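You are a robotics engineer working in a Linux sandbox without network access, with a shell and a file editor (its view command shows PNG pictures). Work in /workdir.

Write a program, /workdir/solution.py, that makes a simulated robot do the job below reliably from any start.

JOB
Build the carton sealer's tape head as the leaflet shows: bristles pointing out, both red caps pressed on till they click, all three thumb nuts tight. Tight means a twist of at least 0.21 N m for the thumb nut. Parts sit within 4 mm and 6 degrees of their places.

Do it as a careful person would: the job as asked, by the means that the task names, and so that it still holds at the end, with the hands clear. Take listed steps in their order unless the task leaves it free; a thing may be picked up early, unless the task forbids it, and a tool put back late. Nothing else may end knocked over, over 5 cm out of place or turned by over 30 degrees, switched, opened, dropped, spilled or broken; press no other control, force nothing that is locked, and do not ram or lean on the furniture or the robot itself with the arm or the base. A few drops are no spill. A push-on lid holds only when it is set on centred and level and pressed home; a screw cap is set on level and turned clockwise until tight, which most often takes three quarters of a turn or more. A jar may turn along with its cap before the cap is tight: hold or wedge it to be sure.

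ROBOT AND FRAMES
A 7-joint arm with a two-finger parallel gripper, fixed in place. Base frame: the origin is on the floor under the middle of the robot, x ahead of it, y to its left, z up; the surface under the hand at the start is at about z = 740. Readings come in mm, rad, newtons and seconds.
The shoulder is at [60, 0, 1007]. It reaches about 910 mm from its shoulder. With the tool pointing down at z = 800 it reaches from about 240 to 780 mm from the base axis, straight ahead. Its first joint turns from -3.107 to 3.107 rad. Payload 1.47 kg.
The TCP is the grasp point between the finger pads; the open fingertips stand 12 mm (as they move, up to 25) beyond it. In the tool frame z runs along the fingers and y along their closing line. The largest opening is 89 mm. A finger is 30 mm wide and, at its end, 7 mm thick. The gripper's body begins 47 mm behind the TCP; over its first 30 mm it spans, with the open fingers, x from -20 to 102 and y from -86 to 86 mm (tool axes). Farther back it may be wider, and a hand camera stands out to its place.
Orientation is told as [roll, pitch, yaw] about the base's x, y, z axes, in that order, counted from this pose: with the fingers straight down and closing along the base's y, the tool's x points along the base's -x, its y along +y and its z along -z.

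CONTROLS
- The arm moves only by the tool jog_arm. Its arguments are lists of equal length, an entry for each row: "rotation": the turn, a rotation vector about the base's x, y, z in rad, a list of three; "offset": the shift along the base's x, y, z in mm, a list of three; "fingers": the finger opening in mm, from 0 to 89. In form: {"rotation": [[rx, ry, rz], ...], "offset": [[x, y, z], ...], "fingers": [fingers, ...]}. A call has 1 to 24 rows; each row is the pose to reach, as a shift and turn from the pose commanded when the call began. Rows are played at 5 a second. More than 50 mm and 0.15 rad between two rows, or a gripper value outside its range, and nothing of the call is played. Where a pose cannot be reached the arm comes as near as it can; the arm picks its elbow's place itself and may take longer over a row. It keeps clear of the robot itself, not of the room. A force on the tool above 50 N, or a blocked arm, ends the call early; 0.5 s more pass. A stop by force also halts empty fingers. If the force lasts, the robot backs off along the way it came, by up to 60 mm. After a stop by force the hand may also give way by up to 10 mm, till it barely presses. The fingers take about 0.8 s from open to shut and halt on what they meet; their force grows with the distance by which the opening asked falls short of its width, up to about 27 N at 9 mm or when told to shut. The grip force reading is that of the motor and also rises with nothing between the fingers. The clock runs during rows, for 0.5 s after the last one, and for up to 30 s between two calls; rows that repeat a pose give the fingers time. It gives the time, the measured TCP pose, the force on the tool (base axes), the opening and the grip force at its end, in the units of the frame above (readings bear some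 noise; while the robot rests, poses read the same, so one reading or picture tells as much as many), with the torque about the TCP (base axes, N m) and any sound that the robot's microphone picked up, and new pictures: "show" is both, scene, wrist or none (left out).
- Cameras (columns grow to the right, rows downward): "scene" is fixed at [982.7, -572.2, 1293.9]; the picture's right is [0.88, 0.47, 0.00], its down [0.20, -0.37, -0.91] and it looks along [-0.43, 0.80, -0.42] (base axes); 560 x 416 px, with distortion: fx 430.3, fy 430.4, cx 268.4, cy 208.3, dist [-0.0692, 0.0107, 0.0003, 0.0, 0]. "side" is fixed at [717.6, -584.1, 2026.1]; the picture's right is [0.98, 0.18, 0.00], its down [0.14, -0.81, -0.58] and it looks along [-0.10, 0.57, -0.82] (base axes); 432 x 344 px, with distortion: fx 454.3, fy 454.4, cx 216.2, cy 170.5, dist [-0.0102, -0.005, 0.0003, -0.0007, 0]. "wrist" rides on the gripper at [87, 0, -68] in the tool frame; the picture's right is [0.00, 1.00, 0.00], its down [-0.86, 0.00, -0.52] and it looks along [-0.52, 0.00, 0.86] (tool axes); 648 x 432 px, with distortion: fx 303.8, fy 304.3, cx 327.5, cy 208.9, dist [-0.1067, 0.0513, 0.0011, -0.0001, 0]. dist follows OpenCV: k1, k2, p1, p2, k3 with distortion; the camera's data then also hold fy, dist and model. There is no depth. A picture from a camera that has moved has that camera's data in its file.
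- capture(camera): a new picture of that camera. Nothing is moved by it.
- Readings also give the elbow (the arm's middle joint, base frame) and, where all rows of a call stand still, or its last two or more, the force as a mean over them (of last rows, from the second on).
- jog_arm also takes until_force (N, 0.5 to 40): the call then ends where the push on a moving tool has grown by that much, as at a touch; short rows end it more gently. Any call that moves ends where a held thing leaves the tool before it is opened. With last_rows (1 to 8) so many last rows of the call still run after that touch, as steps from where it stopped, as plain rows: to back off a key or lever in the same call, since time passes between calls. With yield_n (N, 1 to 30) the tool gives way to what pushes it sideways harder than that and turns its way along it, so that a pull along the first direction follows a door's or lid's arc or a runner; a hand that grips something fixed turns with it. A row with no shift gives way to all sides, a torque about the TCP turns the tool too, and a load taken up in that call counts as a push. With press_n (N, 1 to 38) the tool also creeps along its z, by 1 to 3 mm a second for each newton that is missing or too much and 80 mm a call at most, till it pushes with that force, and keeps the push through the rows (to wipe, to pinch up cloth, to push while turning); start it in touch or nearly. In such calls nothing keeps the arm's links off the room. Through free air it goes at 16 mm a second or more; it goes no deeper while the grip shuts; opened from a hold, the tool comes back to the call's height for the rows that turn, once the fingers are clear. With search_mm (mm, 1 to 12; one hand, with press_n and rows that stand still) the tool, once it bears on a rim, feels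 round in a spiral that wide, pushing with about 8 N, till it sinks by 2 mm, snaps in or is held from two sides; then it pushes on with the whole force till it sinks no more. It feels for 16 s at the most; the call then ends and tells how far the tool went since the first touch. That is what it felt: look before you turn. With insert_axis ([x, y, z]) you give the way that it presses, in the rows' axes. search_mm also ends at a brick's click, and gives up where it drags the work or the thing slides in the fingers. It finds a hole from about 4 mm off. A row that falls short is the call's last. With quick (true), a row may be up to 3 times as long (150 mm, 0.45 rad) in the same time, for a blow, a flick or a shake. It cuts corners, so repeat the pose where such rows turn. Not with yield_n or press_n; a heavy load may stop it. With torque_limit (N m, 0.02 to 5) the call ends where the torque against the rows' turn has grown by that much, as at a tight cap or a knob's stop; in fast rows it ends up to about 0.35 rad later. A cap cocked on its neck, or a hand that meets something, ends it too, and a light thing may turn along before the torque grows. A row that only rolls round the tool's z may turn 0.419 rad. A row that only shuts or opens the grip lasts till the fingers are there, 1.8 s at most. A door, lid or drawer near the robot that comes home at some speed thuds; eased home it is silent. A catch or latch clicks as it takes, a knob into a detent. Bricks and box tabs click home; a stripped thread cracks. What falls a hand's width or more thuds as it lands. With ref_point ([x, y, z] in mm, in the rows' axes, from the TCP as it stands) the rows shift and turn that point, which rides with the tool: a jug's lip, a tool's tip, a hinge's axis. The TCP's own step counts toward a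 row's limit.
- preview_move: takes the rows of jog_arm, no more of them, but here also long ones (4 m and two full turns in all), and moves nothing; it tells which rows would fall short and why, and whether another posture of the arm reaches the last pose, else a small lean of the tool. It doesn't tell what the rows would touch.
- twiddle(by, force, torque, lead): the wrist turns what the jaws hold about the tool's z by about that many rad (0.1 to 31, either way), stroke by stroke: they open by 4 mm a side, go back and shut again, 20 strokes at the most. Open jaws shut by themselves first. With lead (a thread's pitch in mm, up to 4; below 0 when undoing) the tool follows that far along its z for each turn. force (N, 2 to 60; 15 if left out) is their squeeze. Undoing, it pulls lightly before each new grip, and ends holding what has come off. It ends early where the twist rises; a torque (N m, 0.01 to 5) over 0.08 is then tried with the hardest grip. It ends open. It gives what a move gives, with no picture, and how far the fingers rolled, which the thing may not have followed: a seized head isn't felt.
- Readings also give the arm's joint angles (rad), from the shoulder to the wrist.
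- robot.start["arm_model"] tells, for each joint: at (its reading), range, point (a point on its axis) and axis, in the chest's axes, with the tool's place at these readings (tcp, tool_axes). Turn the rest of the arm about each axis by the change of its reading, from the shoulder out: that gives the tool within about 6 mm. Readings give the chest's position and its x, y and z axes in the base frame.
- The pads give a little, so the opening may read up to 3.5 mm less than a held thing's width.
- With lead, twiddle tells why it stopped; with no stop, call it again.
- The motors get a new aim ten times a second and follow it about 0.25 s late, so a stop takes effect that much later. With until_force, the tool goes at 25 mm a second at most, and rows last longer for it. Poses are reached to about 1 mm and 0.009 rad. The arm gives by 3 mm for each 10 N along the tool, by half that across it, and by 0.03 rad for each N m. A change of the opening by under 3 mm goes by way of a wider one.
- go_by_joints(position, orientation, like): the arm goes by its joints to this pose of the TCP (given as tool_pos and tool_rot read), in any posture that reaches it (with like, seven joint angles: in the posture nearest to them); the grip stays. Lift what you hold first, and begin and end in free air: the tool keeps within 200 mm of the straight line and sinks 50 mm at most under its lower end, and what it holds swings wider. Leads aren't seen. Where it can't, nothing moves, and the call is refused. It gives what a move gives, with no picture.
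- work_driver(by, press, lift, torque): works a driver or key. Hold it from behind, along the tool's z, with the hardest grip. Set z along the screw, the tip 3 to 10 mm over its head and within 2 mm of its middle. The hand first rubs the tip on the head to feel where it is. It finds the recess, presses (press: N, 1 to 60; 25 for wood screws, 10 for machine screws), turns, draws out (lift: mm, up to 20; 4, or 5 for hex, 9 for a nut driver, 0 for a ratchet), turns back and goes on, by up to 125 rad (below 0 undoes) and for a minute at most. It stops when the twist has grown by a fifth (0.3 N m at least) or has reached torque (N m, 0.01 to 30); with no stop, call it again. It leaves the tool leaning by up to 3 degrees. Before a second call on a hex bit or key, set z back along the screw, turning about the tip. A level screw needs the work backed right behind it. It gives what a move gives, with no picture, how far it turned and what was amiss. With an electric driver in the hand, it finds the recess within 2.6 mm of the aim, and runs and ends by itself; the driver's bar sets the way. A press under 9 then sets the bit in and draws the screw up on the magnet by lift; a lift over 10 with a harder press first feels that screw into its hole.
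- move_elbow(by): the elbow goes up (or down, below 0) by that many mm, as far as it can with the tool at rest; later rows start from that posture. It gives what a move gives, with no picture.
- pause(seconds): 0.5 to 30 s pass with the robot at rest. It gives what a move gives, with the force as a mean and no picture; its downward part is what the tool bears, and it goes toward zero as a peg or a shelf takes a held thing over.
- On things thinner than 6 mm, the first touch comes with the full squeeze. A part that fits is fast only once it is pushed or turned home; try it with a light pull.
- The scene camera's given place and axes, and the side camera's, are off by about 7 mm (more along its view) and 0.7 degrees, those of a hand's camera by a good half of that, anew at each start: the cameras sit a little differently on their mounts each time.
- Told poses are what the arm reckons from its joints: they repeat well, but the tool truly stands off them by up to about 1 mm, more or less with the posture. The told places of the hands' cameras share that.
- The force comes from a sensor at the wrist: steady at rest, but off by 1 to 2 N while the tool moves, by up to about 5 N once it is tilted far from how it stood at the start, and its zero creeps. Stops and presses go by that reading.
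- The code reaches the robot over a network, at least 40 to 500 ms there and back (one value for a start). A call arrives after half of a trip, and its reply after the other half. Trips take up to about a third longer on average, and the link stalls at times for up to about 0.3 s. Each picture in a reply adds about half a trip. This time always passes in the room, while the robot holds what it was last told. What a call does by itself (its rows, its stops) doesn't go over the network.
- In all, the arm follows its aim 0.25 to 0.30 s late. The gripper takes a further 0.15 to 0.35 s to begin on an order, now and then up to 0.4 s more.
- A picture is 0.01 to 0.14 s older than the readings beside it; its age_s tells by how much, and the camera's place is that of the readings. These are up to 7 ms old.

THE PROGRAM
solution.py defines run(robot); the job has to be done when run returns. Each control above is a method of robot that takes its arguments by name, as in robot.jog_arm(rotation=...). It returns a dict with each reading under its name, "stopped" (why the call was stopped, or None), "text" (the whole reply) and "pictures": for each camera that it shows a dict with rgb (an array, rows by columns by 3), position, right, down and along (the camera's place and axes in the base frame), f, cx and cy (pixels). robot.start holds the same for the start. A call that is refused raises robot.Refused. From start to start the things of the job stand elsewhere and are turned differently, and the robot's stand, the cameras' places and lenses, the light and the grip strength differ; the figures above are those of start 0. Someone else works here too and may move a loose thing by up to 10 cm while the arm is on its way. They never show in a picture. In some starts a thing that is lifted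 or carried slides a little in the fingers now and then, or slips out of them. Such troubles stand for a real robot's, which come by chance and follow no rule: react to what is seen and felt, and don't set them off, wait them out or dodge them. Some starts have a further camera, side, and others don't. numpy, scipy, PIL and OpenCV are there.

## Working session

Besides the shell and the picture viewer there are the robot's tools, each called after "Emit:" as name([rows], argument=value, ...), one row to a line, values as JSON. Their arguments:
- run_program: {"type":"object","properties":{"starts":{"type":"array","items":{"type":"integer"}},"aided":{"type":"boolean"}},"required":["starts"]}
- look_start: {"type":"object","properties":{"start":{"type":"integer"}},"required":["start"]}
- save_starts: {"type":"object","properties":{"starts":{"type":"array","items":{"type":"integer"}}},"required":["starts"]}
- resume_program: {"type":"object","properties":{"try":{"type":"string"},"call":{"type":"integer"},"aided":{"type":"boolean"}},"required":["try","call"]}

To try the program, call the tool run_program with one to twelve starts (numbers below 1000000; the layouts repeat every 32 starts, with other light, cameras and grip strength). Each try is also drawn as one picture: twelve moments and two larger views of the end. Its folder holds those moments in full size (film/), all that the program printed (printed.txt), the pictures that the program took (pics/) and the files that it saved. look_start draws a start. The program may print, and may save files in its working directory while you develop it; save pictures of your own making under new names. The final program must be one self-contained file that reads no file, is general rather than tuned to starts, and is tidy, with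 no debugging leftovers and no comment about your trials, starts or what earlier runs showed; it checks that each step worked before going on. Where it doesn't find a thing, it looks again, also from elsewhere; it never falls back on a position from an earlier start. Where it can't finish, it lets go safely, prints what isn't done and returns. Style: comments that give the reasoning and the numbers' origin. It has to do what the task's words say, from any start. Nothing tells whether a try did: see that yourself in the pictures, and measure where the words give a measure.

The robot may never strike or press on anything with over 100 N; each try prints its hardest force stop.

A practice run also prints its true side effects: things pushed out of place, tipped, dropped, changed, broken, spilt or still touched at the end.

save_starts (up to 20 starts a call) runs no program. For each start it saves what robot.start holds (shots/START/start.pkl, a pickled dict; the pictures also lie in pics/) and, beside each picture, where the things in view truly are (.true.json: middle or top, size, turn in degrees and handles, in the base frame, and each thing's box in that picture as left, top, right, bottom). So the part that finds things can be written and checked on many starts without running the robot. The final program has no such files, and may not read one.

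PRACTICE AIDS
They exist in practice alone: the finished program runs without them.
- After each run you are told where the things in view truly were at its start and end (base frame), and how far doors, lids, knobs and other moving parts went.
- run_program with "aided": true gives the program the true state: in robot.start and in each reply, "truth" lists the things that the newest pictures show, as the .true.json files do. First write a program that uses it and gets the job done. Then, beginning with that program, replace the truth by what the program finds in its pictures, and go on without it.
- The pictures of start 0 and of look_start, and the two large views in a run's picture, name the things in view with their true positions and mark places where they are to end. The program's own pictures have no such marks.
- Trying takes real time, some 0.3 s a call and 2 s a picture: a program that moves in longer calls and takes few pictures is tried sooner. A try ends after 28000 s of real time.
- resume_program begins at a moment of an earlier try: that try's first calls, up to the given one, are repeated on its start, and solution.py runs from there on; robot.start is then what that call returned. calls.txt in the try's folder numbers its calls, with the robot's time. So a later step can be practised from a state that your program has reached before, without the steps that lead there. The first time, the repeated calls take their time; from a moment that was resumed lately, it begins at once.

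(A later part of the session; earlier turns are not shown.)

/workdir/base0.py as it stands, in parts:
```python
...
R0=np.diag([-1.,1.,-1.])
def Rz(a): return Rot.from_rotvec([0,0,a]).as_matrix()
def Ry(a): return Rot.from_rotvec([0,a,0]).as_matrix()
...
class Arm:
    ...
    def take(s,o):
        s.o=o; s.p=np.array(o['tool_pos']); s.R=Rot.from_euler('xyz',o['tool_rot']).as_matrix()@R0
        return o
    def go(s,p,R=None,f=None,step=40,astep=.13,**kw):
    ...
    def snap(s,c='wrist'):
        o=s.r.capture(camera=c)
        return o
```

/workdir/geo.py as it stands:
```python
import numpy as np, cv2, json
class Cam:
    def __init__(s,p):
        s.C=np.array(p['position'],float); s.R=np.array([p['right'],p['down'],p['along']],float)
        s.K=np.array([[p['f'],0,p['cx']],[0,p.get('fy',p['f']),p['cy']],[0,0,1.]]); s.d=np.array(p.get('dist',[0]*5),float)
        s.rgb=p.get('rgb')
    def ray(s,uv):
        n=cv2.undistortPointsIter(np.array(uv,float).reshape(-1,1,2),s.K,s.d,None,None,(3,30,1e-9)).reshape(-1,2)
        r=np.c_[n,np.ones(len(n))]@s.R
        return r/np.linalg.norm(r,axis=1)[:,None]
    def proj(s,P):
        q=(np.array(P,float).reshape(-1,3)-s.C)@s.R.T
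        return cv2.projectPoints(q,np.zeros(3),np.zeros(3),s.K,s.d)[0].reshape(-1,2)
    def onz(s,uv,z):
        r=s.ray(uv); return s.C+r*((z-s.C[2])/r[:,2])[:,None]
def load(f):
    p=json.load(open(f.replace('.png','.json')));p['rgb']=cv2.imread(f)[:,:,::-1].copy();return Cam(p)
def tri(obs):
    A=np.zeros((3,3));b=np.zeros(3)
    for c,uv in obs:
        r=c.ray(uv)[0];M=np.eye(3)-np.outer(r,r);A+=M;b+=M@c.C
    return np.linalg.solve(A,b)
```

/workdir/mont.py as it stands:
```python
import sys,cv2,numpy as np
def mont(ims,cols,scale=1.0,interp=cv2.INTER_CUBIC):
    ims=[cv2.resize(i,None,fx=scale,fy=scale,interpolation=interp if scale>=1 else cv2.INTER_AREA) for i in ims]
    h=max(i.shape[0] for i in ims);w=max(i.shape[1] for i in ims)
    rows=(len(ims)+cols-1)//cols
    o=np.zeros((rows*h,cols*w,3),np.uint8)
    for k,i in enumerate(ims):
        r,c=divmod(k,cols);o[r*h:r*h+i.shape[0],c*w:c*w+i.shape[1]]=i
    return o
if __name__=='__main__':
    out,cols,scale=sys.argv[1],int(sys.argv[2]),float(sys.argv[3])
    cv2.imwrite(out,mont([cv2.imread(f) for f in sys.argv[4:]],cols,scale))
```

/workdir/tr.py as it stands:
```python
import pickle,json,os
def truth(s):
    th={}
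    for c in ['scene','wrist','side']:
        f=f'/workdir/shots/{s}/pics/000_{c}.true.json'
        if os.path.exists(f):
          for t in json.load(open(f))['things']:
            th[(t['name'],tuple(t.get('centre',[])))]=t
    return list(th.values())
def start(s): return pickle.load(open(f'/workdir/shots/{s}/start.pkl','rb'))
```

View /workdir/v/b.png

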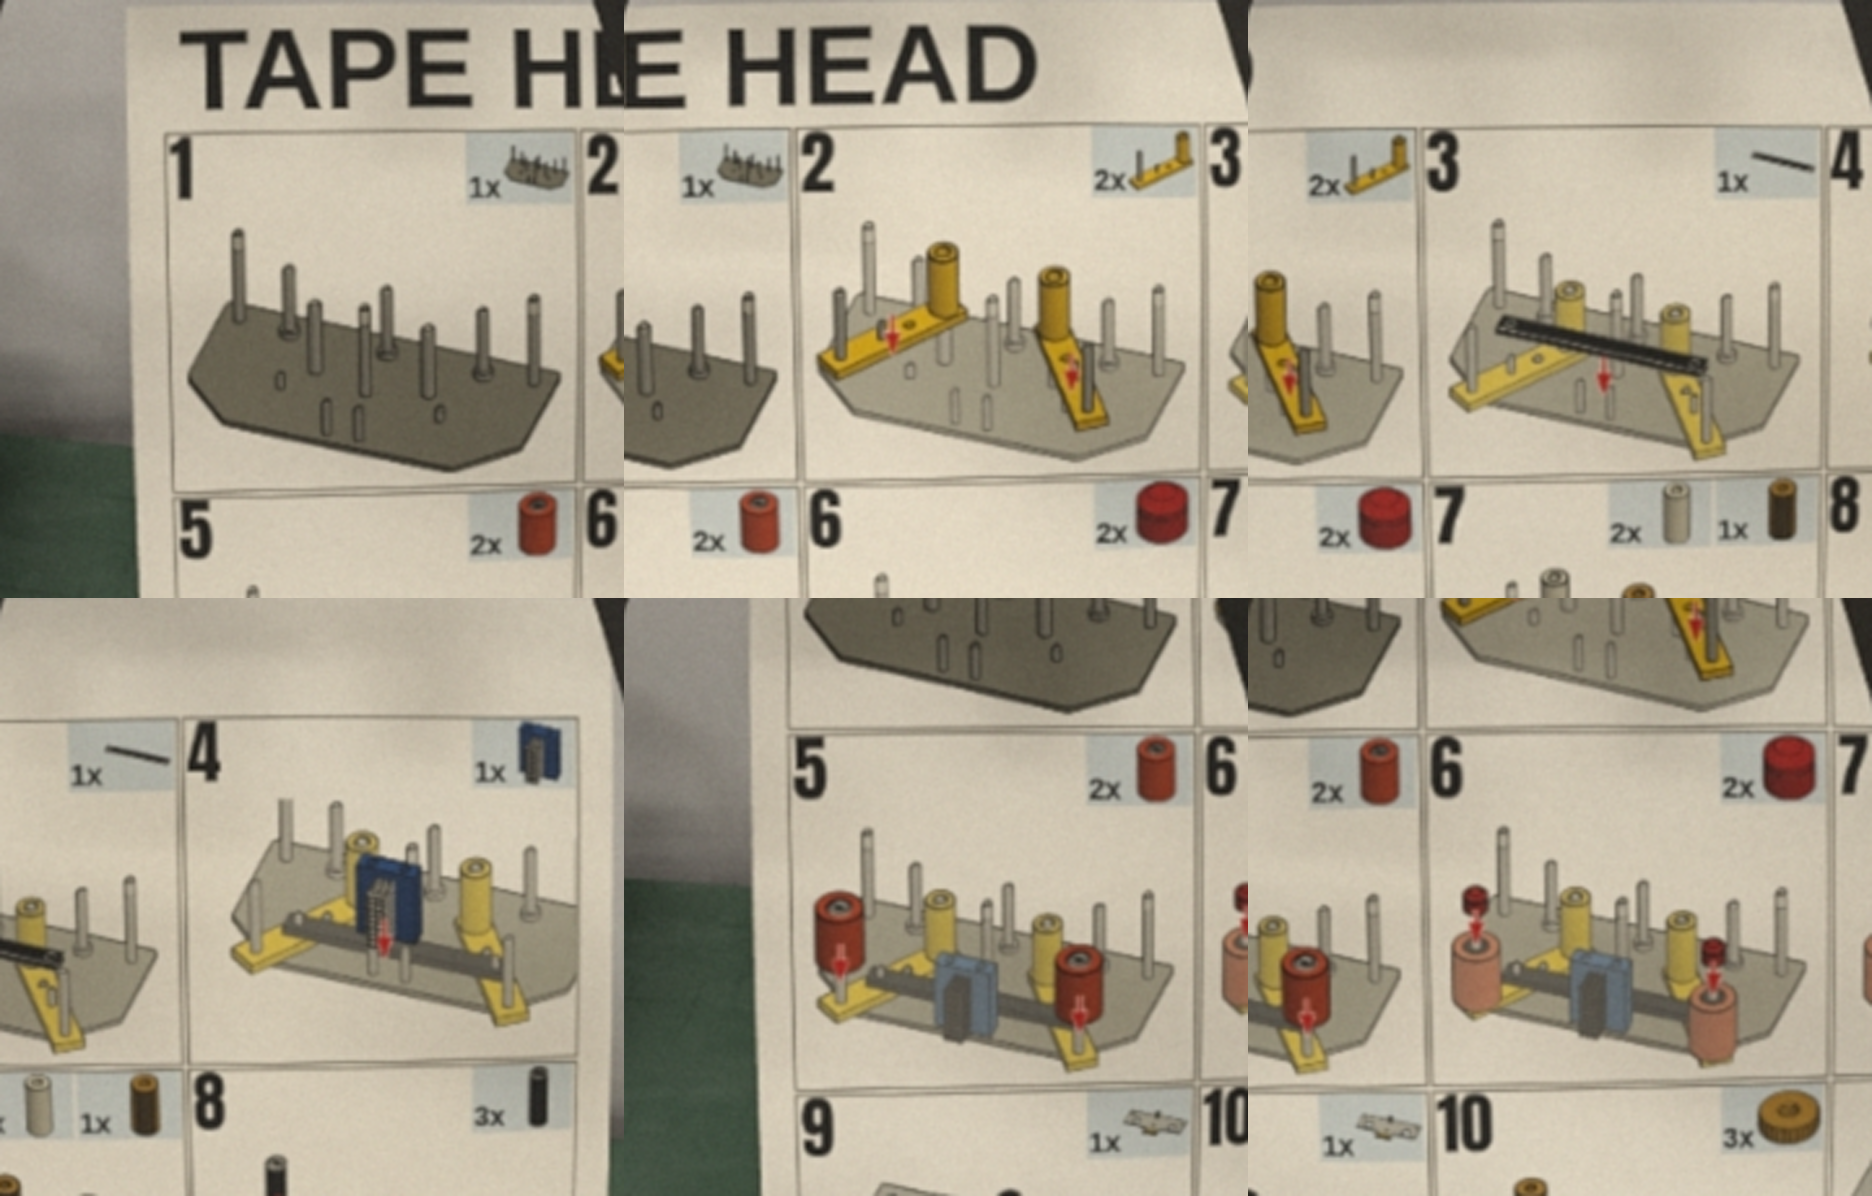

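View /workdir/v/c.png

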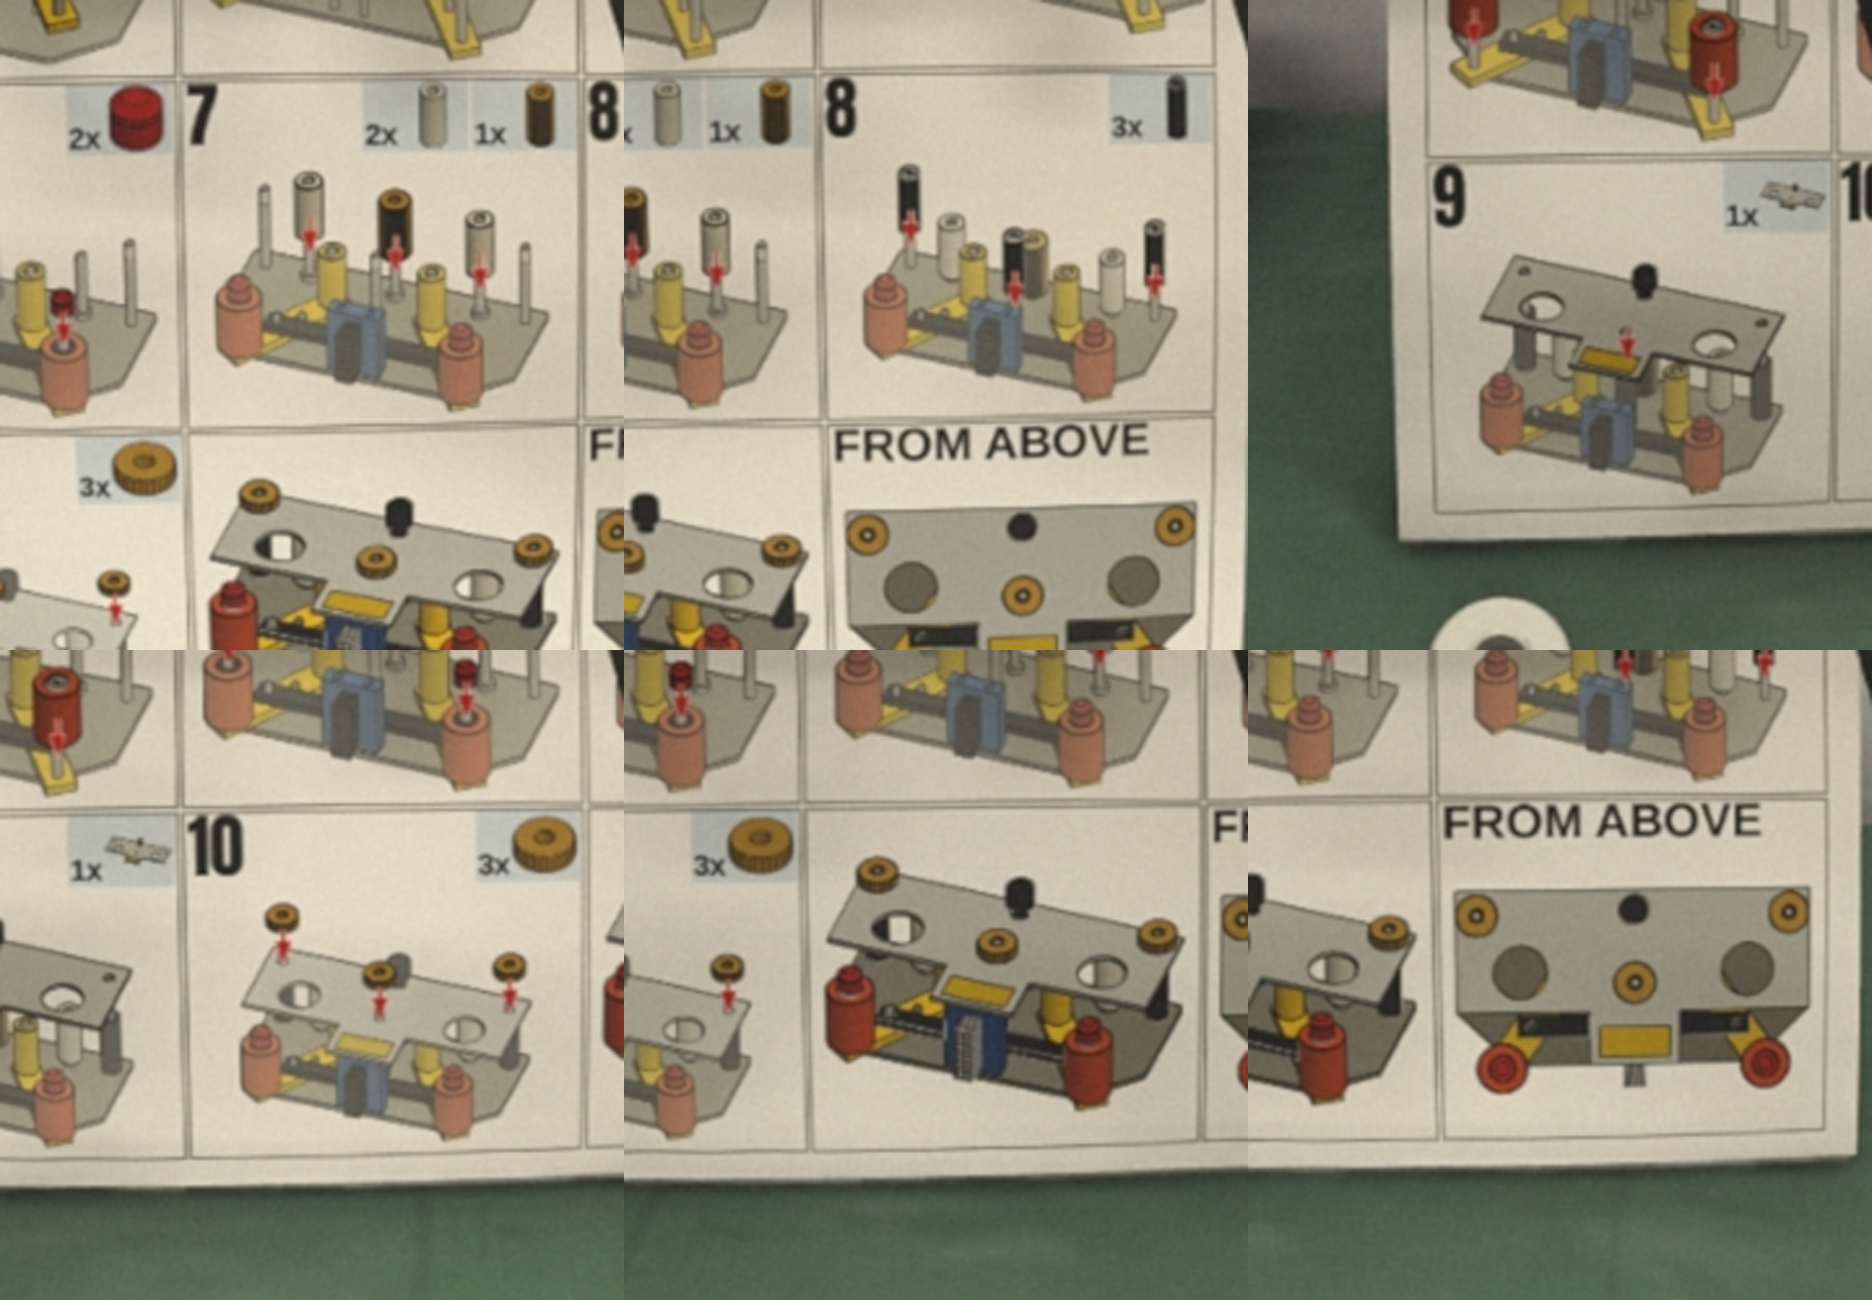

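```bash
cd /workdir
cat base0.py > solution.py; cat >> solution.py <<'E'
def run(robot):
    a=Arm(robot)
    al=np.array([-0.5166,0,0.8563])
    st={'yaw':0.}
    def look(T,yaw,dist,tilt=0.):
        T=np.array(T,float)
        R=Rz(yaw)@Ry(tilt)@R0
        C=T-dist*(R@al); p=C-R@np.array([87,0,-68.])
        az=np.arctan2(p[1],p[0]-60); j7=(az-yaw+2*np.pi)%(2*np.pi)-np.pi
        a.go([a.p[0],a.p[1],max(a.p[2],960)])
        a.take(robot.go_by_joints(position=[p[0],p[1],max(p[2],960)],orientation=Rot.from_matrix(R@R0).as_euler('xyz').tolist(),like=[az,0,0,1.5,0,1.3,j7]))
        a.go(p,R)
        a.snap()
        print(np.round(T),round(yaw,2),np.round(a.p-p,2),a.o['joint angles'],a.o['time'],a.o['ft_force'],a.o['wrist_torque'])
    for T,d in [([427,-229,765],190),([402,-141,775],170),([602,-444,745],200)]:
        for y in (.8,2.3,3.9,5.0): look(T,y,d)
        look(T,3.14,d,.5)
    for y in (.3,1.0,1.8,2.6,3.14,3.7,4.5,5.3,6.0): look([519,21,775],y,220)
    for y in (.4,3.14): look([519,21,775],y,220,.5)
    for y in (1.2,5.0): look([519,21,775],y,230,-.5)
    look([519,21,790],3.14,190,-.4)
    for T,d in [([345,24,760],190),([323,202,760],170),([320,404,770],170),([400,105,770],170),([574,290,748],170),([512,494,770],160)]:
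        for y in (1.6,3.2,4.8): look(T,y,d)
    for T in ([450,330,740],[450,0,740],[450,-330,740]):
        look(T,3.14,520,.5)
E
```

```text
(no output)
```

Emit:
run_program(starts=[2], aided=true)

```text
start 2: the program crashed; ended at 53 s after 38 calls; force stops 0; side effects: none; picture: runs/005_start2/film.png
truly, at the start (base frame, mm): tape head side plate middle [519.0, 21.0, 784.0], turned -90.0 degrees; black spacer middle [338.0, 335.0, 771.0], turned -44.0 degrees; black spacer middle [305.0, 118.0, 771.0], turned -131.0 degrees; black spacer middle [394.0, 130.0, 771.0], turned -105.0 degrees; white guide roller middle [640.0, 229.0, 767.0], turned 140.0 degrees; white guide roller middle [512.0, 494.0, 767.0], turned -51.0 degrees; knurled brass roller middle [410.0, 81.0, 767.0], turned 175.0 degrees; yellow swing arm middle [371.0, -435.0, 775.0], turned -116.0 degrees; orange rubber roller middle [323.0, 202.0, 758.0], turned 85.0 degrees; yellow swing arm middle [427.0, -229.0, 775.0], turned -27.0 degrees; orange rubber roller middle [320.0, 404.0, 765.0], turned 151.0 degrees; black link bar middle [345.0, 24.0, 759.0], turned -91.0 degrees; blue tape brush middle [402.0, -141.0, 770.0], turned 21.0 degrees; cover plate middle [602.0, -444.0, 756.0], turned -30.0 degrees; red retaining cap middle [576.0, 353.0, 748.0], turned -130.0 degrees; red retaining cap middle [572.0, 270.0, 748.0], turned -170.0 degrees
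truly, at the end (base frame, mm): tape head side plate middle [519.0, 21.0, 784.0], turned -90.0 degrees; black spacer middle [338.0, 335.0, 771.0], turned -44.0 degrees; black spacer middle [305.0, 118.0, 771.0], turned -131.0 degrees; black spacer middle [394.0, 130.0, 771.0], turned -105.0 degrees; white guide roller middle [640.0, 229.0, 767.0], turned 140.0 degrees; white guide roller middle [512.0, 494.0, 767.0], turned -51.0 degrees; knurled brass roller middle [410.0, 81.0, 767.0], turned 175.0 degrees; yellow swing arm middle [371.0, -435.0, 775.0], turned -116.0 degrees; orange rubber roller middle [323.0, 202.0, 758.0], turned 85.0 degrees; yellow swing arm middle [427.0, -229.0, 775.0], turned -27.0 degrees; orange rubber roller middle [320.0, 404.0, 765.0], turned 151.0 degrees; black link bar middle [345.0, 24.0, 759.0], turned -91.0 degrees; blue tape brush middle [402.0, -141.0, 770.0], turned 21.0 degrees; cover plate middle [602.0, -444.0, 756.0], turned -30.0 degrees; red retaining cap middle [576.0, 353.0, 748.0], turned -130.0 degrees; red retaining cap middle [572.0, 270.0, 748.0], turned -170.0 degrees
[ 427. -229.  765.] 0.8 [-0.23 -0.3  -0.2 ] [-0.552, 0.03, -0.031, 2.34, 0.002, 0.775, 1.758] 4.1 [-0.3, -0.3, 0.4] [0.05, -0.04, 0.0]
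[ 427. -229.  765.] 2.3 [-0.23  0.12 -0.1 ] [-0.45, 0.065, -0.113, 2.299, 0.007, 0.777, 0.279] 9.9 [-0.3, 0.0, 0.0] [0.0, -0.04, 0.0]
[ 427. -229.  765.] 3.9 [-0.7  -0.27 -0.6 ] [-0.497, 0.045, -0.038, 2.323, 0.005, 0.778, -1.292] 15.8 [0.2, -0.3, -0.3] [0.03, 0.04, 0.0]
[ 427. -229.  765.] 5.0 [ 0.06 -0.2   0.4 ] [-0.412, 0.01, -0.129, 2.363, 0.003, 0.771, -2.402] 21.2 [0.0, 0.4, -0.1] [-0.06, 0.0, 0.01]
[ 427. -229.  765.] 3.14 [ 0.41 -0.16  0.35] [-0.953, -0.185, 0.326, 2.697, 1.059, 0.387, -1.576] 26.6 [0.1, 0.2, -0.5] [-0.03, -0.03, -0.01]
[ 402. -141.  775.] 0.8 [0.57 0.29 0.93] [-1.306, -0.239, 0.92, 2.553, 0.278, 0.757, 1.74] 34.0 [0.2, -0.2, 0.1] [0.03, 0.02, 0.0]
[ 402. -141.  775.] 2.3 [-0.55 -0.29  0.43] [-0.457, -0.143, 0.065, 2.557, 0.012, 0.735, 0.44] 39.5 [0.4, 0.0, 0.1] [-0.01, 0.06, 0.0]
[ 402. -141.  775.] 3.9 [-0.6   0.43  0.33] [-0.202, -0.147, -0.187, 2.559, -0.04, 0.733, -1.112] 45.3 [0.2, 0.0, 0.3] [-0.01, 0.03, 0.0]
[ 402. -141.  775.] 5.0 [ 0.33 -0.69  0.23] [0.545, -0.244, -0.946, 2.553, -0.284, 0.756, -2.028] 50.5 [0.0, -0.2, 0.3] [0.01, -0.01, 0.0]
Traceback (most recent call last):
  File "solution.py", line 48, in run
    look(T,3.14,d,.5)
    ~~~~^^^^^^^^^^^^^
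  File "solution.py", line 42, in look
    a.take(robot.go_by_joints(position=[p[0],p[1],max(p[2],960)],orientation=Rot.from_matrix(R@R0).as_euler('xyz').tolist(),like=[az,0,0,1.5,0,1.3,j7]))
           ~~~~~~~~~~~~~~~~~~^^^^^^^^^^^^^^^^^^^^^^^^^^^^^^^^^^^^^^^^^^^^^^^^^^^^^^^^^^^^^^^^^^^^^^^^^^^^^^^^^^^^^^^^^^^^^^^^^^^^^^^^^^^^^^^^^^^^^^^^^^
Refused: it found no way there; nothing moved
```

```bash
cd /workdir; cat >> base0.py <<'E'
class Kin:
    def __init__(s,st):
        m=st['arm_model']; c=np.array(st['chest position'])
        s.at=np.array(m['at']); s.rng=np.array(m['range']); s.pt=np.array(m['point'])+c
        s.ax=np.array(m['axis']); s.ax/=np.linalg.norm(s.ax,axis=1)[:,None]
        s.tcp=np.array(m['tcp'])+c; s.R=Rot.from_matrix(np.array(m['tool_axes']).T).as_matrix()
    def fk(s,q):
        R=np.eye(3);t=np.zeros(3);P=[];A=[]
        Rs=Rot.from_rotvec(s.ax*(q-s.at)[:,None]).as_matrix()
        for i in range(7):
            P.append(R@s.pt[i]+t);A.append(R@s.ax[i])
            t=t+R@(s.pt[i]-Rs[i]@s.pt[i]);R=R@Rs[i]
        return R@s.tcp+t,R@s.R,np.array(P),np.array(A)
    def ik(s,p,R,q):
        q=np.array(q,float)
        for _ in range(60):
            x,Rc,P,A=s.fk(q)
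            e=np.r_[(p-x)/300,Rot.from_matrix(R@Rc.T).as_rotvec()]
            if abs(e).max()<1e-5: break
            J=np.r_[np.cross(A,x-P).T/300,A.T];J[:,2]=0
            d=J.T@np.linalg.solve(J@J.T+1e-4*np.eye(6),e)
            q+=d*min(1,.4/abs(d).max())
        return q
E
cat base0.py > solution.py; cat >> solution.py <<'E'
def run(robot):
    a=Arm(robot);k=Kin(robot.start)
    al=np.array([-0.5166,0,0.8563])
    def look(T,yaw,dist,tilt=0.):
        T=np.array(T,float)
        R=Rz(yaw)@Ry(tilt)@R0
        C=T-dist*(R@al); p=C-R@np.array([87,0,-68.])
        az=np.arctan2(p[1],p[0]-60); j7=(az-yaw+2*np.pi)%(2*np.pi)-np.pi
        a.go([a.p[0],a.p[1],max(a.p[2],940)])
        up=np.array([p[0],p[1],max(p[2],940)])
        q=k.ik(up,R,[az,0,0,1.9,0,1.1,j7]); q[6]=(q[6]+np.pi)%(2*np.pi)-np.pi
        try: a.take(robot.go_by_joints(position=up.tolist(),orientation=Rot.from_matrix(R@R0).as_euler('xyz').tolist(),like=q.tolist()))
        except robot.Refused as e: print('refused',T,yaw,e,q.round(2)); return
        a.go(p,R)
        a.snap()
        print(np.round(T),round(yaw,2),np.round(a.p-p,2),q.round(2),a.o['joint angles'],a.o['time'])
    for T,d in [([427,-229,765],170),([402,-141,775],150),([602,-444,745],200)]:
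        for y in (.8,2.3,3.9,5.0): look(T,y,d)
        look(T,1.57,d,.5)
    for y in (.3,1.0,1.8,2.6,3.14,3.7,4.5,5.3,6.0): look([519,21,775],y,220)
    for y in (.4,3.14): look([519,21,775],y,220,.5)
    for y in (1.2,5.0): look([519,21,775],y,250,-.5)
    look([519,21,800],3.14,210,-.4)
    for T,d in [([345,24,760],190),([323,202,760],170),([320,404,770],170),([400,105,770],170),([574,290,748],170),([512,494,770],160)]:
        for y in (1.6,3.2,4.8): look(T,y,d)
    for T in ([450,330,740],[450,0,740],[450,-330,740]):
        look(T,3.14,520,.5)
    # the hand, close to the scene camera
    for y in (1.2,2.0,2.8,3.6,4.4):
        look(np.array([250,480,1060])+Rz(y)@[30,0,-126],y,226)
        a.snap('scene')
    for f in (60,36,20,0):
        a.go(a.p,f=f); a.snap(); a.snap('scene'); print(a.o['opening'],a.o['finger_force'])
E
```

```text
(no output)
```

Emit:
run_program(starts=[2], aided=true)

```text
start 2: the program ran to its end; ended at 340 s after 235 calls; force stops 0; side effects: none; picture: runs/006_start2/film.png
truly, at the start (base frame, mm): tape head side plate middle [519.0, 21.0, 784.0], turned -90.0 degrees; black spacer middle [338.0, 335.0, 771.0], turned -44.0 degrees; black spacer middle [305.0, 118.0, 771.0], turned -131.0 degrees; black spacer middle [394.0, 130.0, 771.0], turned -105.0 degrees; white guide roller middle [640.0, 229.0, 767.0], turned 140.0 degrees; white guide roller middle [512.0, 494.0, 767.0], turned -51.0 degrees; knurled brass roller middle [410.0, 81.0, 767.0], turned 175.0 degrees; yellow swing arm middle [371.0, -435.0, 775.0], turned -116.0 degrees; orange rubber roller middle [323.0, 202.0, 758.0], turned 85.0 degrees; yellow swing arm middle [427.0, -229.0, 775.0], turned -27.0 degrees; orange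 rubber roller middle [320.0, 404.0, 765.0], turned 151.0 degrees; black link bar middle [345.0, 24.0, 759.0], turned -91.0 degrees; blue tape brush middle [402.0, -141.0, 770.0], turned 21.0 degrees; cover plate middle [602.0, -444.0, 756.0], turned -30.0 degrees; red retaining cap middle [576.0, 353.0, 748.0], turned -130.0 degrees; red retaining cap middle [572.0, 270.0, 748.0], turned -170.0 degrees
truly, at the end (base frame, mm): tape head side plate middle [519.0, 21.0, 784.0], turned -90.0 degrees; black spacer middle [338.0, 335.0, 771.0], turned -44.0 degrees; black spacer middle [305.0, 118.0, 771.0], turned -131.0 degrees; black spacer middle [394.0, 130.0, 771.0], turned -105.0 degrees; white guide roller middle [640.0, 229.0, 767.0], turned 140.0 degrees; white guide roller middle [512.0, 494.0, 767.0], turned -51.0 degrees; knurled brass roller middle [410.0, 81.0, 767.0], turned 175.0 degrees; yellow swing arm middle [371.0, -435.0, 775.0], turned -116.0 degrees; orange rubber roller middle [323.0, 202.0, 758.0], turned 85.0 degrees; yellow swing arm middle [427.0, -229.0, 775.0], turned -27.0 degrees; orange rubber roller middle [331.0, 465.0, 765.0], turned 150.0 degrees; black link bar middle [345.0, 24.0, 759.0], turned -91.0 degrees; blue tape brush middle [402.0, -141.0, 770.0], turned 21.0 degrees; cover plate middle [602.0, -444.0, 756.0], turned -30.0 degrees; red retaining cap middle [576.0, 353.0, 748.0], turned -130.0 degrees; red retaining cap middle [572.0, 270.0, 748.0], turned -170.0 degrees
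 [0.965, 0.201, 0.035, 2.164, -0.007, 0.778, -0.654] 226.6
[400. 105. 770.] 1.6 [0.78 0.32 0.73] [ 0.3  -0.35  0.    2.48 -0.    1.02  1.84] [0.265, -0.182, 0.035, 2.613, 0.009, 0.712, 1.834] 233.6
[400. 105. 770.] 3.2 [-0.02 -0.05  0.33] [ 0.3  -0.35  0.    2.47 -0.    1.02  0.24] [0.316, -0.178, -0.019, 2.613, 0.0, 0.71, 0.234] 239.5
[400. 105. 770.] 4.8 [0.17 0.18 0.33] [ 0.3  -0.35  0.    2.48 -0.    1.02 -1.36] [0.326, -0.18, -0.026, 2.613, -0.005, 0.71, -1.353] 245.5
[574. 290. 748.] 1.6 [0.58 0.02 1.43] [ 0.51  0.43  0.    1.55 -0.    1.16  2.05] [0.531, 0.553, -0.023, 1.696, 0.016, 0.89, 2.044] 253.5
[574. 290. 748.] 3.2 [-0.92 -0.35 -1.17] [ 0.51  0.43  0.    1.55 -0.    1.16  0.45] [0.487, 0.56, 0.031, 1.695, -0.021, 0.89, 0.468] 259.6
[574. 290. 748.] 4.8 [-0.03 -0.22 -0.77] [ 0.51  0.43  0.    1.55 -0.    1.16 -1.14] [0.485, 0.559, 0.035, 1.696, -0.024, 0.887, -1.127] 265.7
[512. 494. 770.] 1.6 [0.93 0.36 2.39] [ 0.83  0.79  0.    0.96 -0.    1.38  2.38] [0.853, 0.845, -0.035, 1.162, 0.031, 1.133, 2.358] 273.8
[512. 494. 770.] 3.2 [ 0.54 -0.25  0.49] [ 0.83  0.76  0.    1.03 -0.    1.36  0.78] [0.808, 0.819, 0.035, 1.213, -0.021, 1.114, 0.787] 279.9
[512. 494. 770.] 4.8 [ 0.22 -0.87  0.19] [ 0.82  0.76  0.    1.03 -0.    1.36 -0.83] [0.81, 0.817, 0.019, 1.215, -0.014, 1.112, -0.826] 286.1
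[450. 330. 740.] 3.14 [ 0.28 -0.23 -0.27] [ 0.89 -0.2   0.    1.85 -0.41  1.19  0.99] [0.853, -0.194, 0.035, 1.843, -0.401, 1.197, 0.983] 292.0
[450.   0. 740.] 3.14 [-0.02  0.07  0.33] [ 0.   -0.74  0.    2.3  -0.    1.08  0.  ] [0.002, -0.738, 0.0, 2.304, -0.003, 1.077, 0.005] 296.5
[ 450. -330.  740.] 3.14 [-0.42 -1.13 -0.07] [-0.89 -0.2   0.    1.85  0.41  1.19 -0.99] [-0.843, -0.201, -0.045, 1.852, 0.403, 1.183, -0.986] 302.6
[261. 508. 934.] 1.2 [-0.39  0.77 -0.02] [ 1.19  0.13  0.    1.62 -0.    1.39  3.13] [1.794, 0.162, -0.658, 1.618, 0.098, 1.396, 3.068] 310.4
[238. 507. 934.] 2.0 [ 0.   -0.13 -0.42] [ 1.19  0.13  0.    1.62 -0.    1.39  2.34] [1.192, 0.129, 0.002, 1.621, 0.002, 1.393, 2.335] 315.0
[222. 490. 934.] 2.8 [-0.17  0.12  0.28] [ 1.19  0.13  0.    1.62 -0.    1.39  1.54] [1.14, 0.131, 0.059, 1.618, -0.007, 1.396, 1.541] 319.6
[223. 467. 934.] 3.6 [ 0.42 -0.79 -0.32] [ 1.19  0.13  0.    1.62 -0.    1.39  0.74] [1.087, 0.129, 0.115, 1.623, -0.016, 1.395, 0.75] 324.2
[241. 451. 934.] 4.4 [ 0.68 -0.36 -0.72] [ 1.19  0.13  0.    1.62 -0.    1.39 -0.07] [1.152, 0.122, 0.042, 1.632, -0.002, 1.384, -0.07] 328.9
59.9 0.1
36.0 0.1
20.0 0.0
0.0 19.9
```

```bash
cd /workdir; d=$(ls -d runs/* | tail -1); grep -E "refused|STOP" $d/printed.txt; sed -n '1,3p;20,22p' $d/printed.txt; tail -5 $d/printed.txt; python3 mont.py v/a.png 6 0.5 $(ls $d/pics/*wrist.png | head -54)
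```

```text
refused [ 602. -444.  745.] 2.3 it found no way there; nothing moved [-0.69  1.15  0.    0.34  0.    1.65  0.15]
[ 427. -229.  765.] 0.8 [-0.13 -0.71  0.03] [-0.56 -0.09  0.    2.22 -0.    1.01  1.78] [-0.541, 0.068, -0.019, 2.353, -0.002, 0.719, 1.791] 4.0
[ 427. -229.  765.] 2.3 [-0.05 -0.29  0.33] [-0.56 -0.09  0.    2.22 -0.    1.01  0.28] [-0.452, 0.072, -0.106, 2.347, 0.012, 0.723, 0.276] 10.0
[ 427. -229.  765.] 3.9 [ 0.   -0.27  0.33] [-0.56 -0.09  0.    2.22 -0.    1.01 -1.31] [-0.518, 0.068, -0.038, 2.353, 0.003, 0.719, -1.319] 15.8
[519.  21. 775.] 3.14 [-0.15 -0.46  0.81] [ 0.04  0.08  0.    2.02 -0.    1.04  0.04] [-0.089, 0.131, 0.136, 2.098, -0.026, 0.908, 0.059] 116.8
[519.  21. 775.] 3.7 [ 0.7  -0.42 -0.19] [ 0.07  0.07  0.    2.04 -0.    1.03 -0.49] [-0.087, 0.131, 0.162, 2.101, -0.023, 0.913, -0.471] 121.2
[519.  21. 775.] 4.5 [ 0.18 -0.15 -0.19] [ 0.1   0.02  0.    2.1  -0.    1.02 -1.26] [-0.086, 0.082, 0.188, 2.162, -0.017, 0.902, -1.239] 125.8
[241. 451. 934.] 4.4 [ 0.68 -0.36 -0.72] [ 1.19  0.13  0.    1.62 -0.    1.39 -0.07] [1.152, 0.122, 0.042, 1.632, -0.002, 1.384, -0.07] 328.9
59.9 0.1
36.0 0.1
20.0 0.0
0.0 19.9
```

View /workdir/v/a.png

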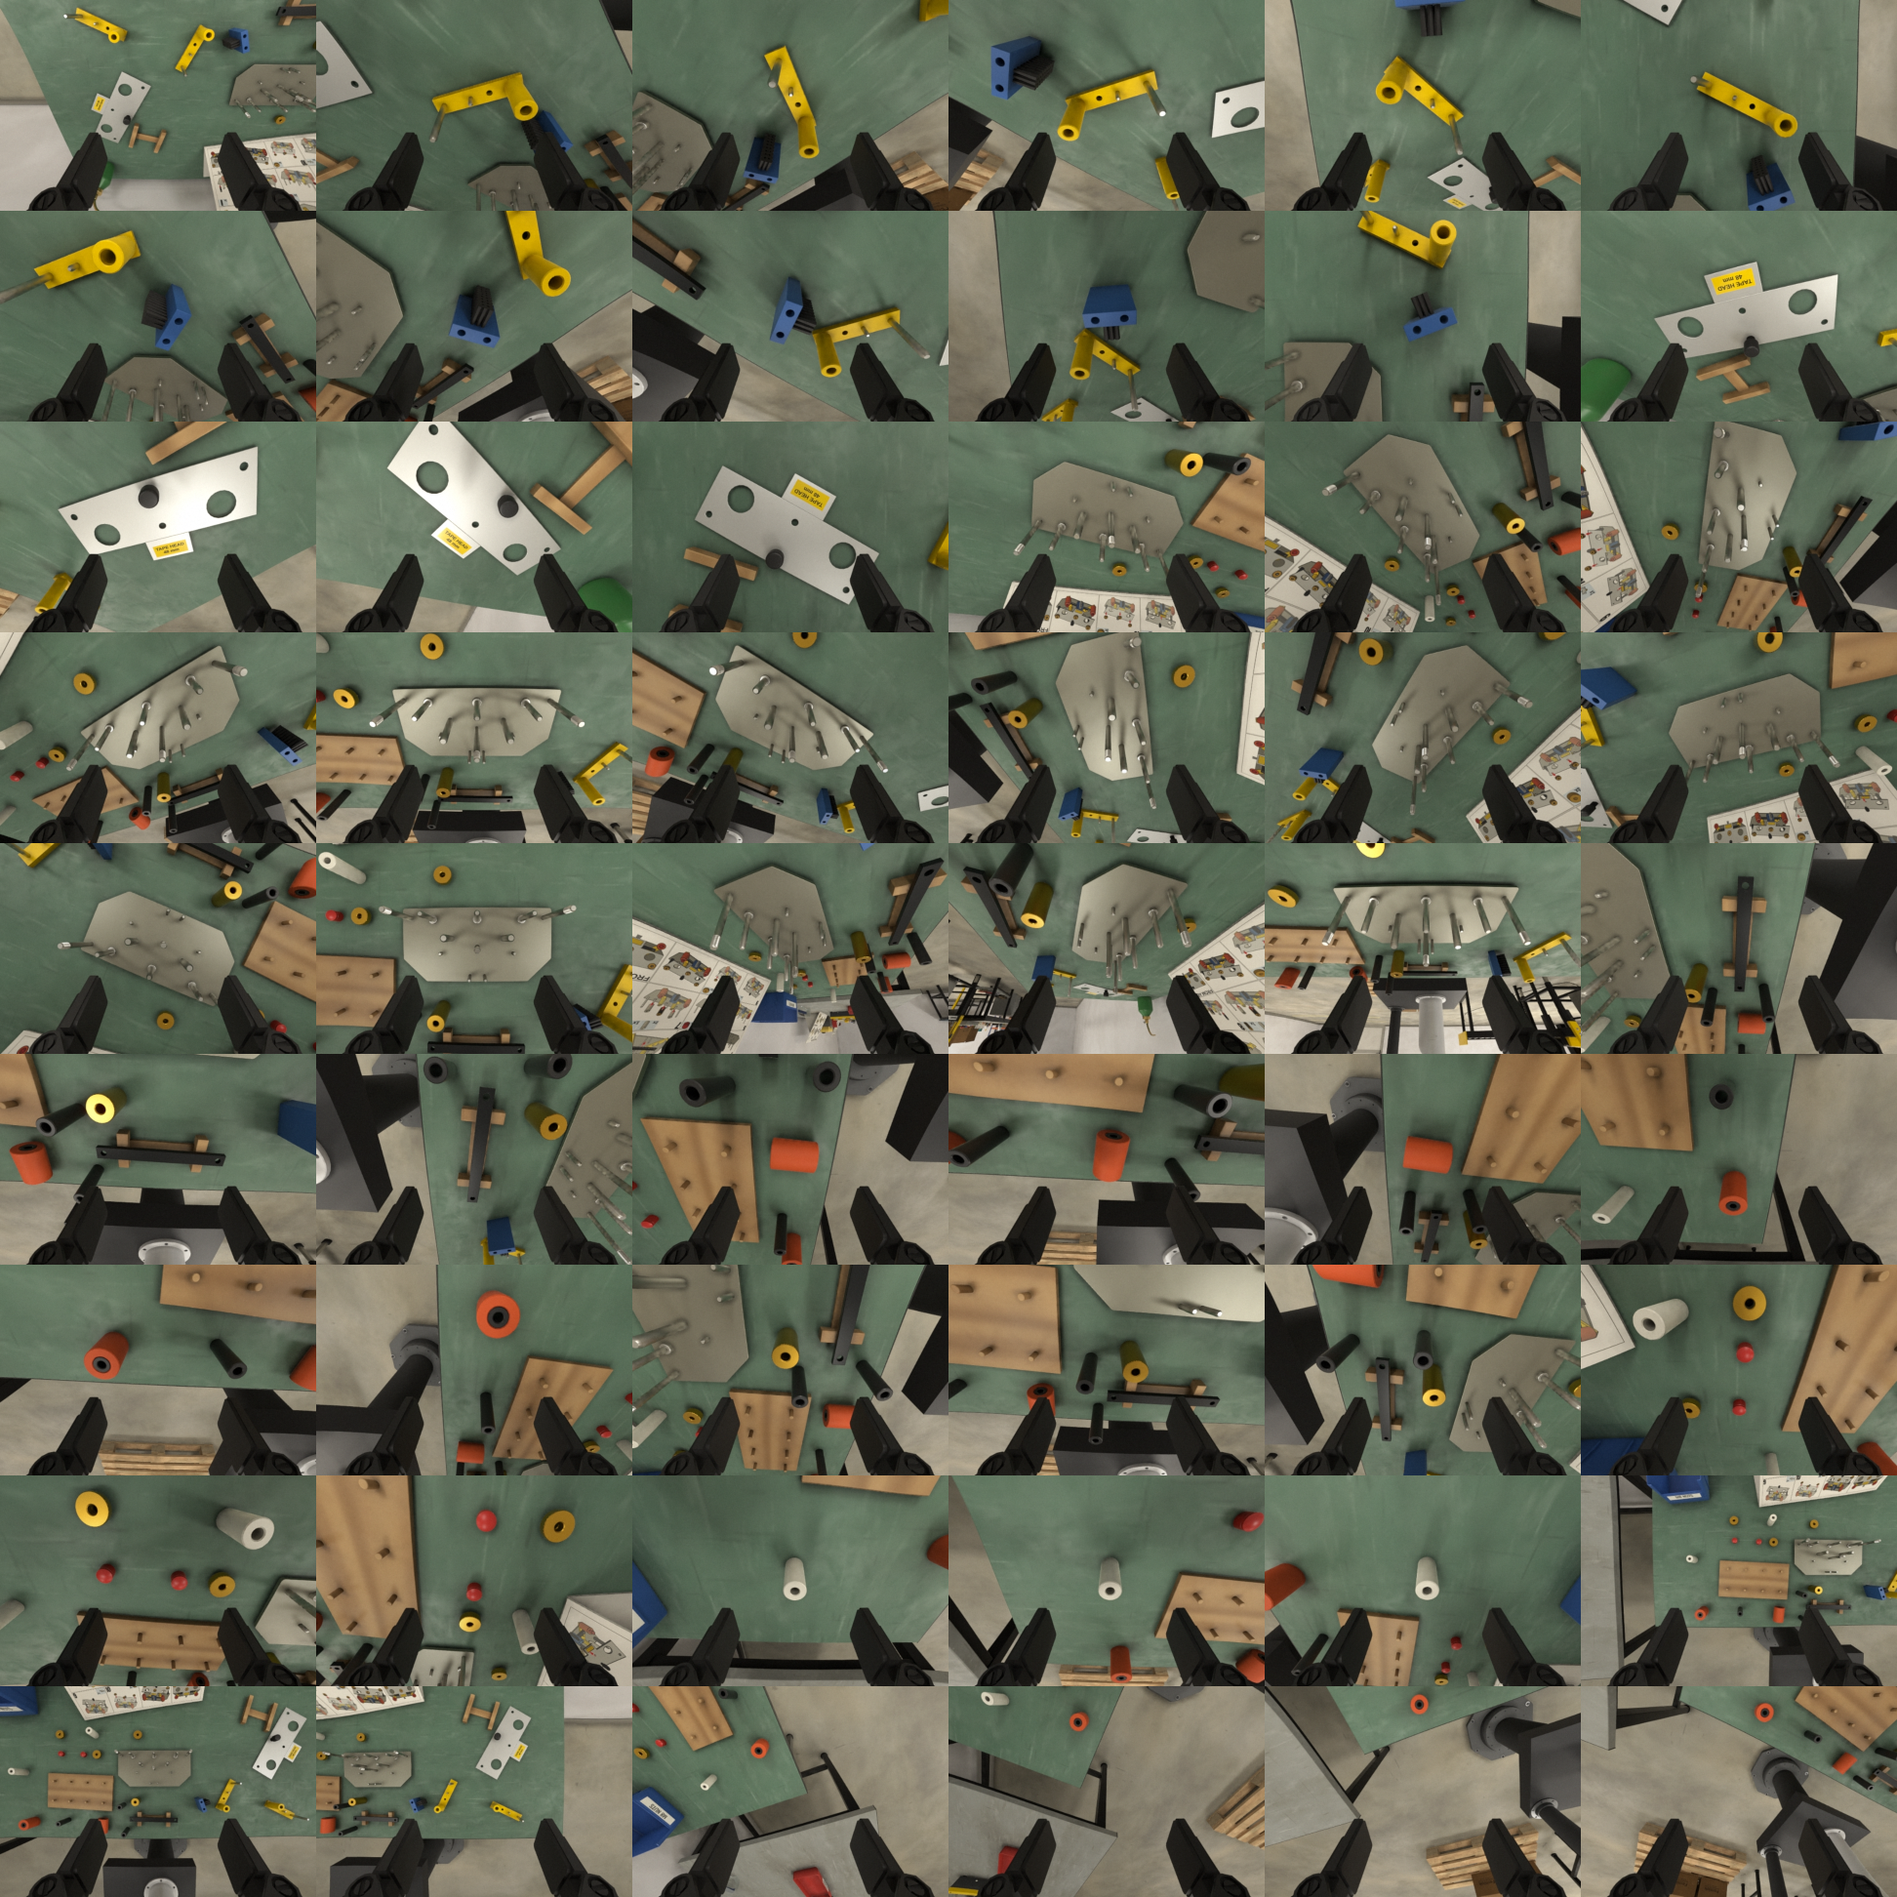

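```bash
cd /workdir; python3 -c "
import cv2,glob
from mont import mont
fs=sorted(glob.glob('runs/006_start2/pics/*wrist.png'))
I=lambda k:cv2.imread(fs[k])
cv2.imwrite('v/a.png',mont([I(28)[60:260,100:580],I(19)[90:290,100:580],I(25)[100:300,100:580]],1,3))
cv2.imwrite('v/b.png',mont([I(3)[50:300,60:460],I(4)[60:310,130:530],I(42)[30:280,150:550],I(37)[30:280,200:600]],2,2.4))
fs=sorted(glob.glob('runs/006_start2/pics/*scene.png'))
cv2.imwrite('v/c.png',mont([cv2.imread(f)[100:360,130:440] for f in fs[1:]],3,2))
"
```

```text
(no output)
```

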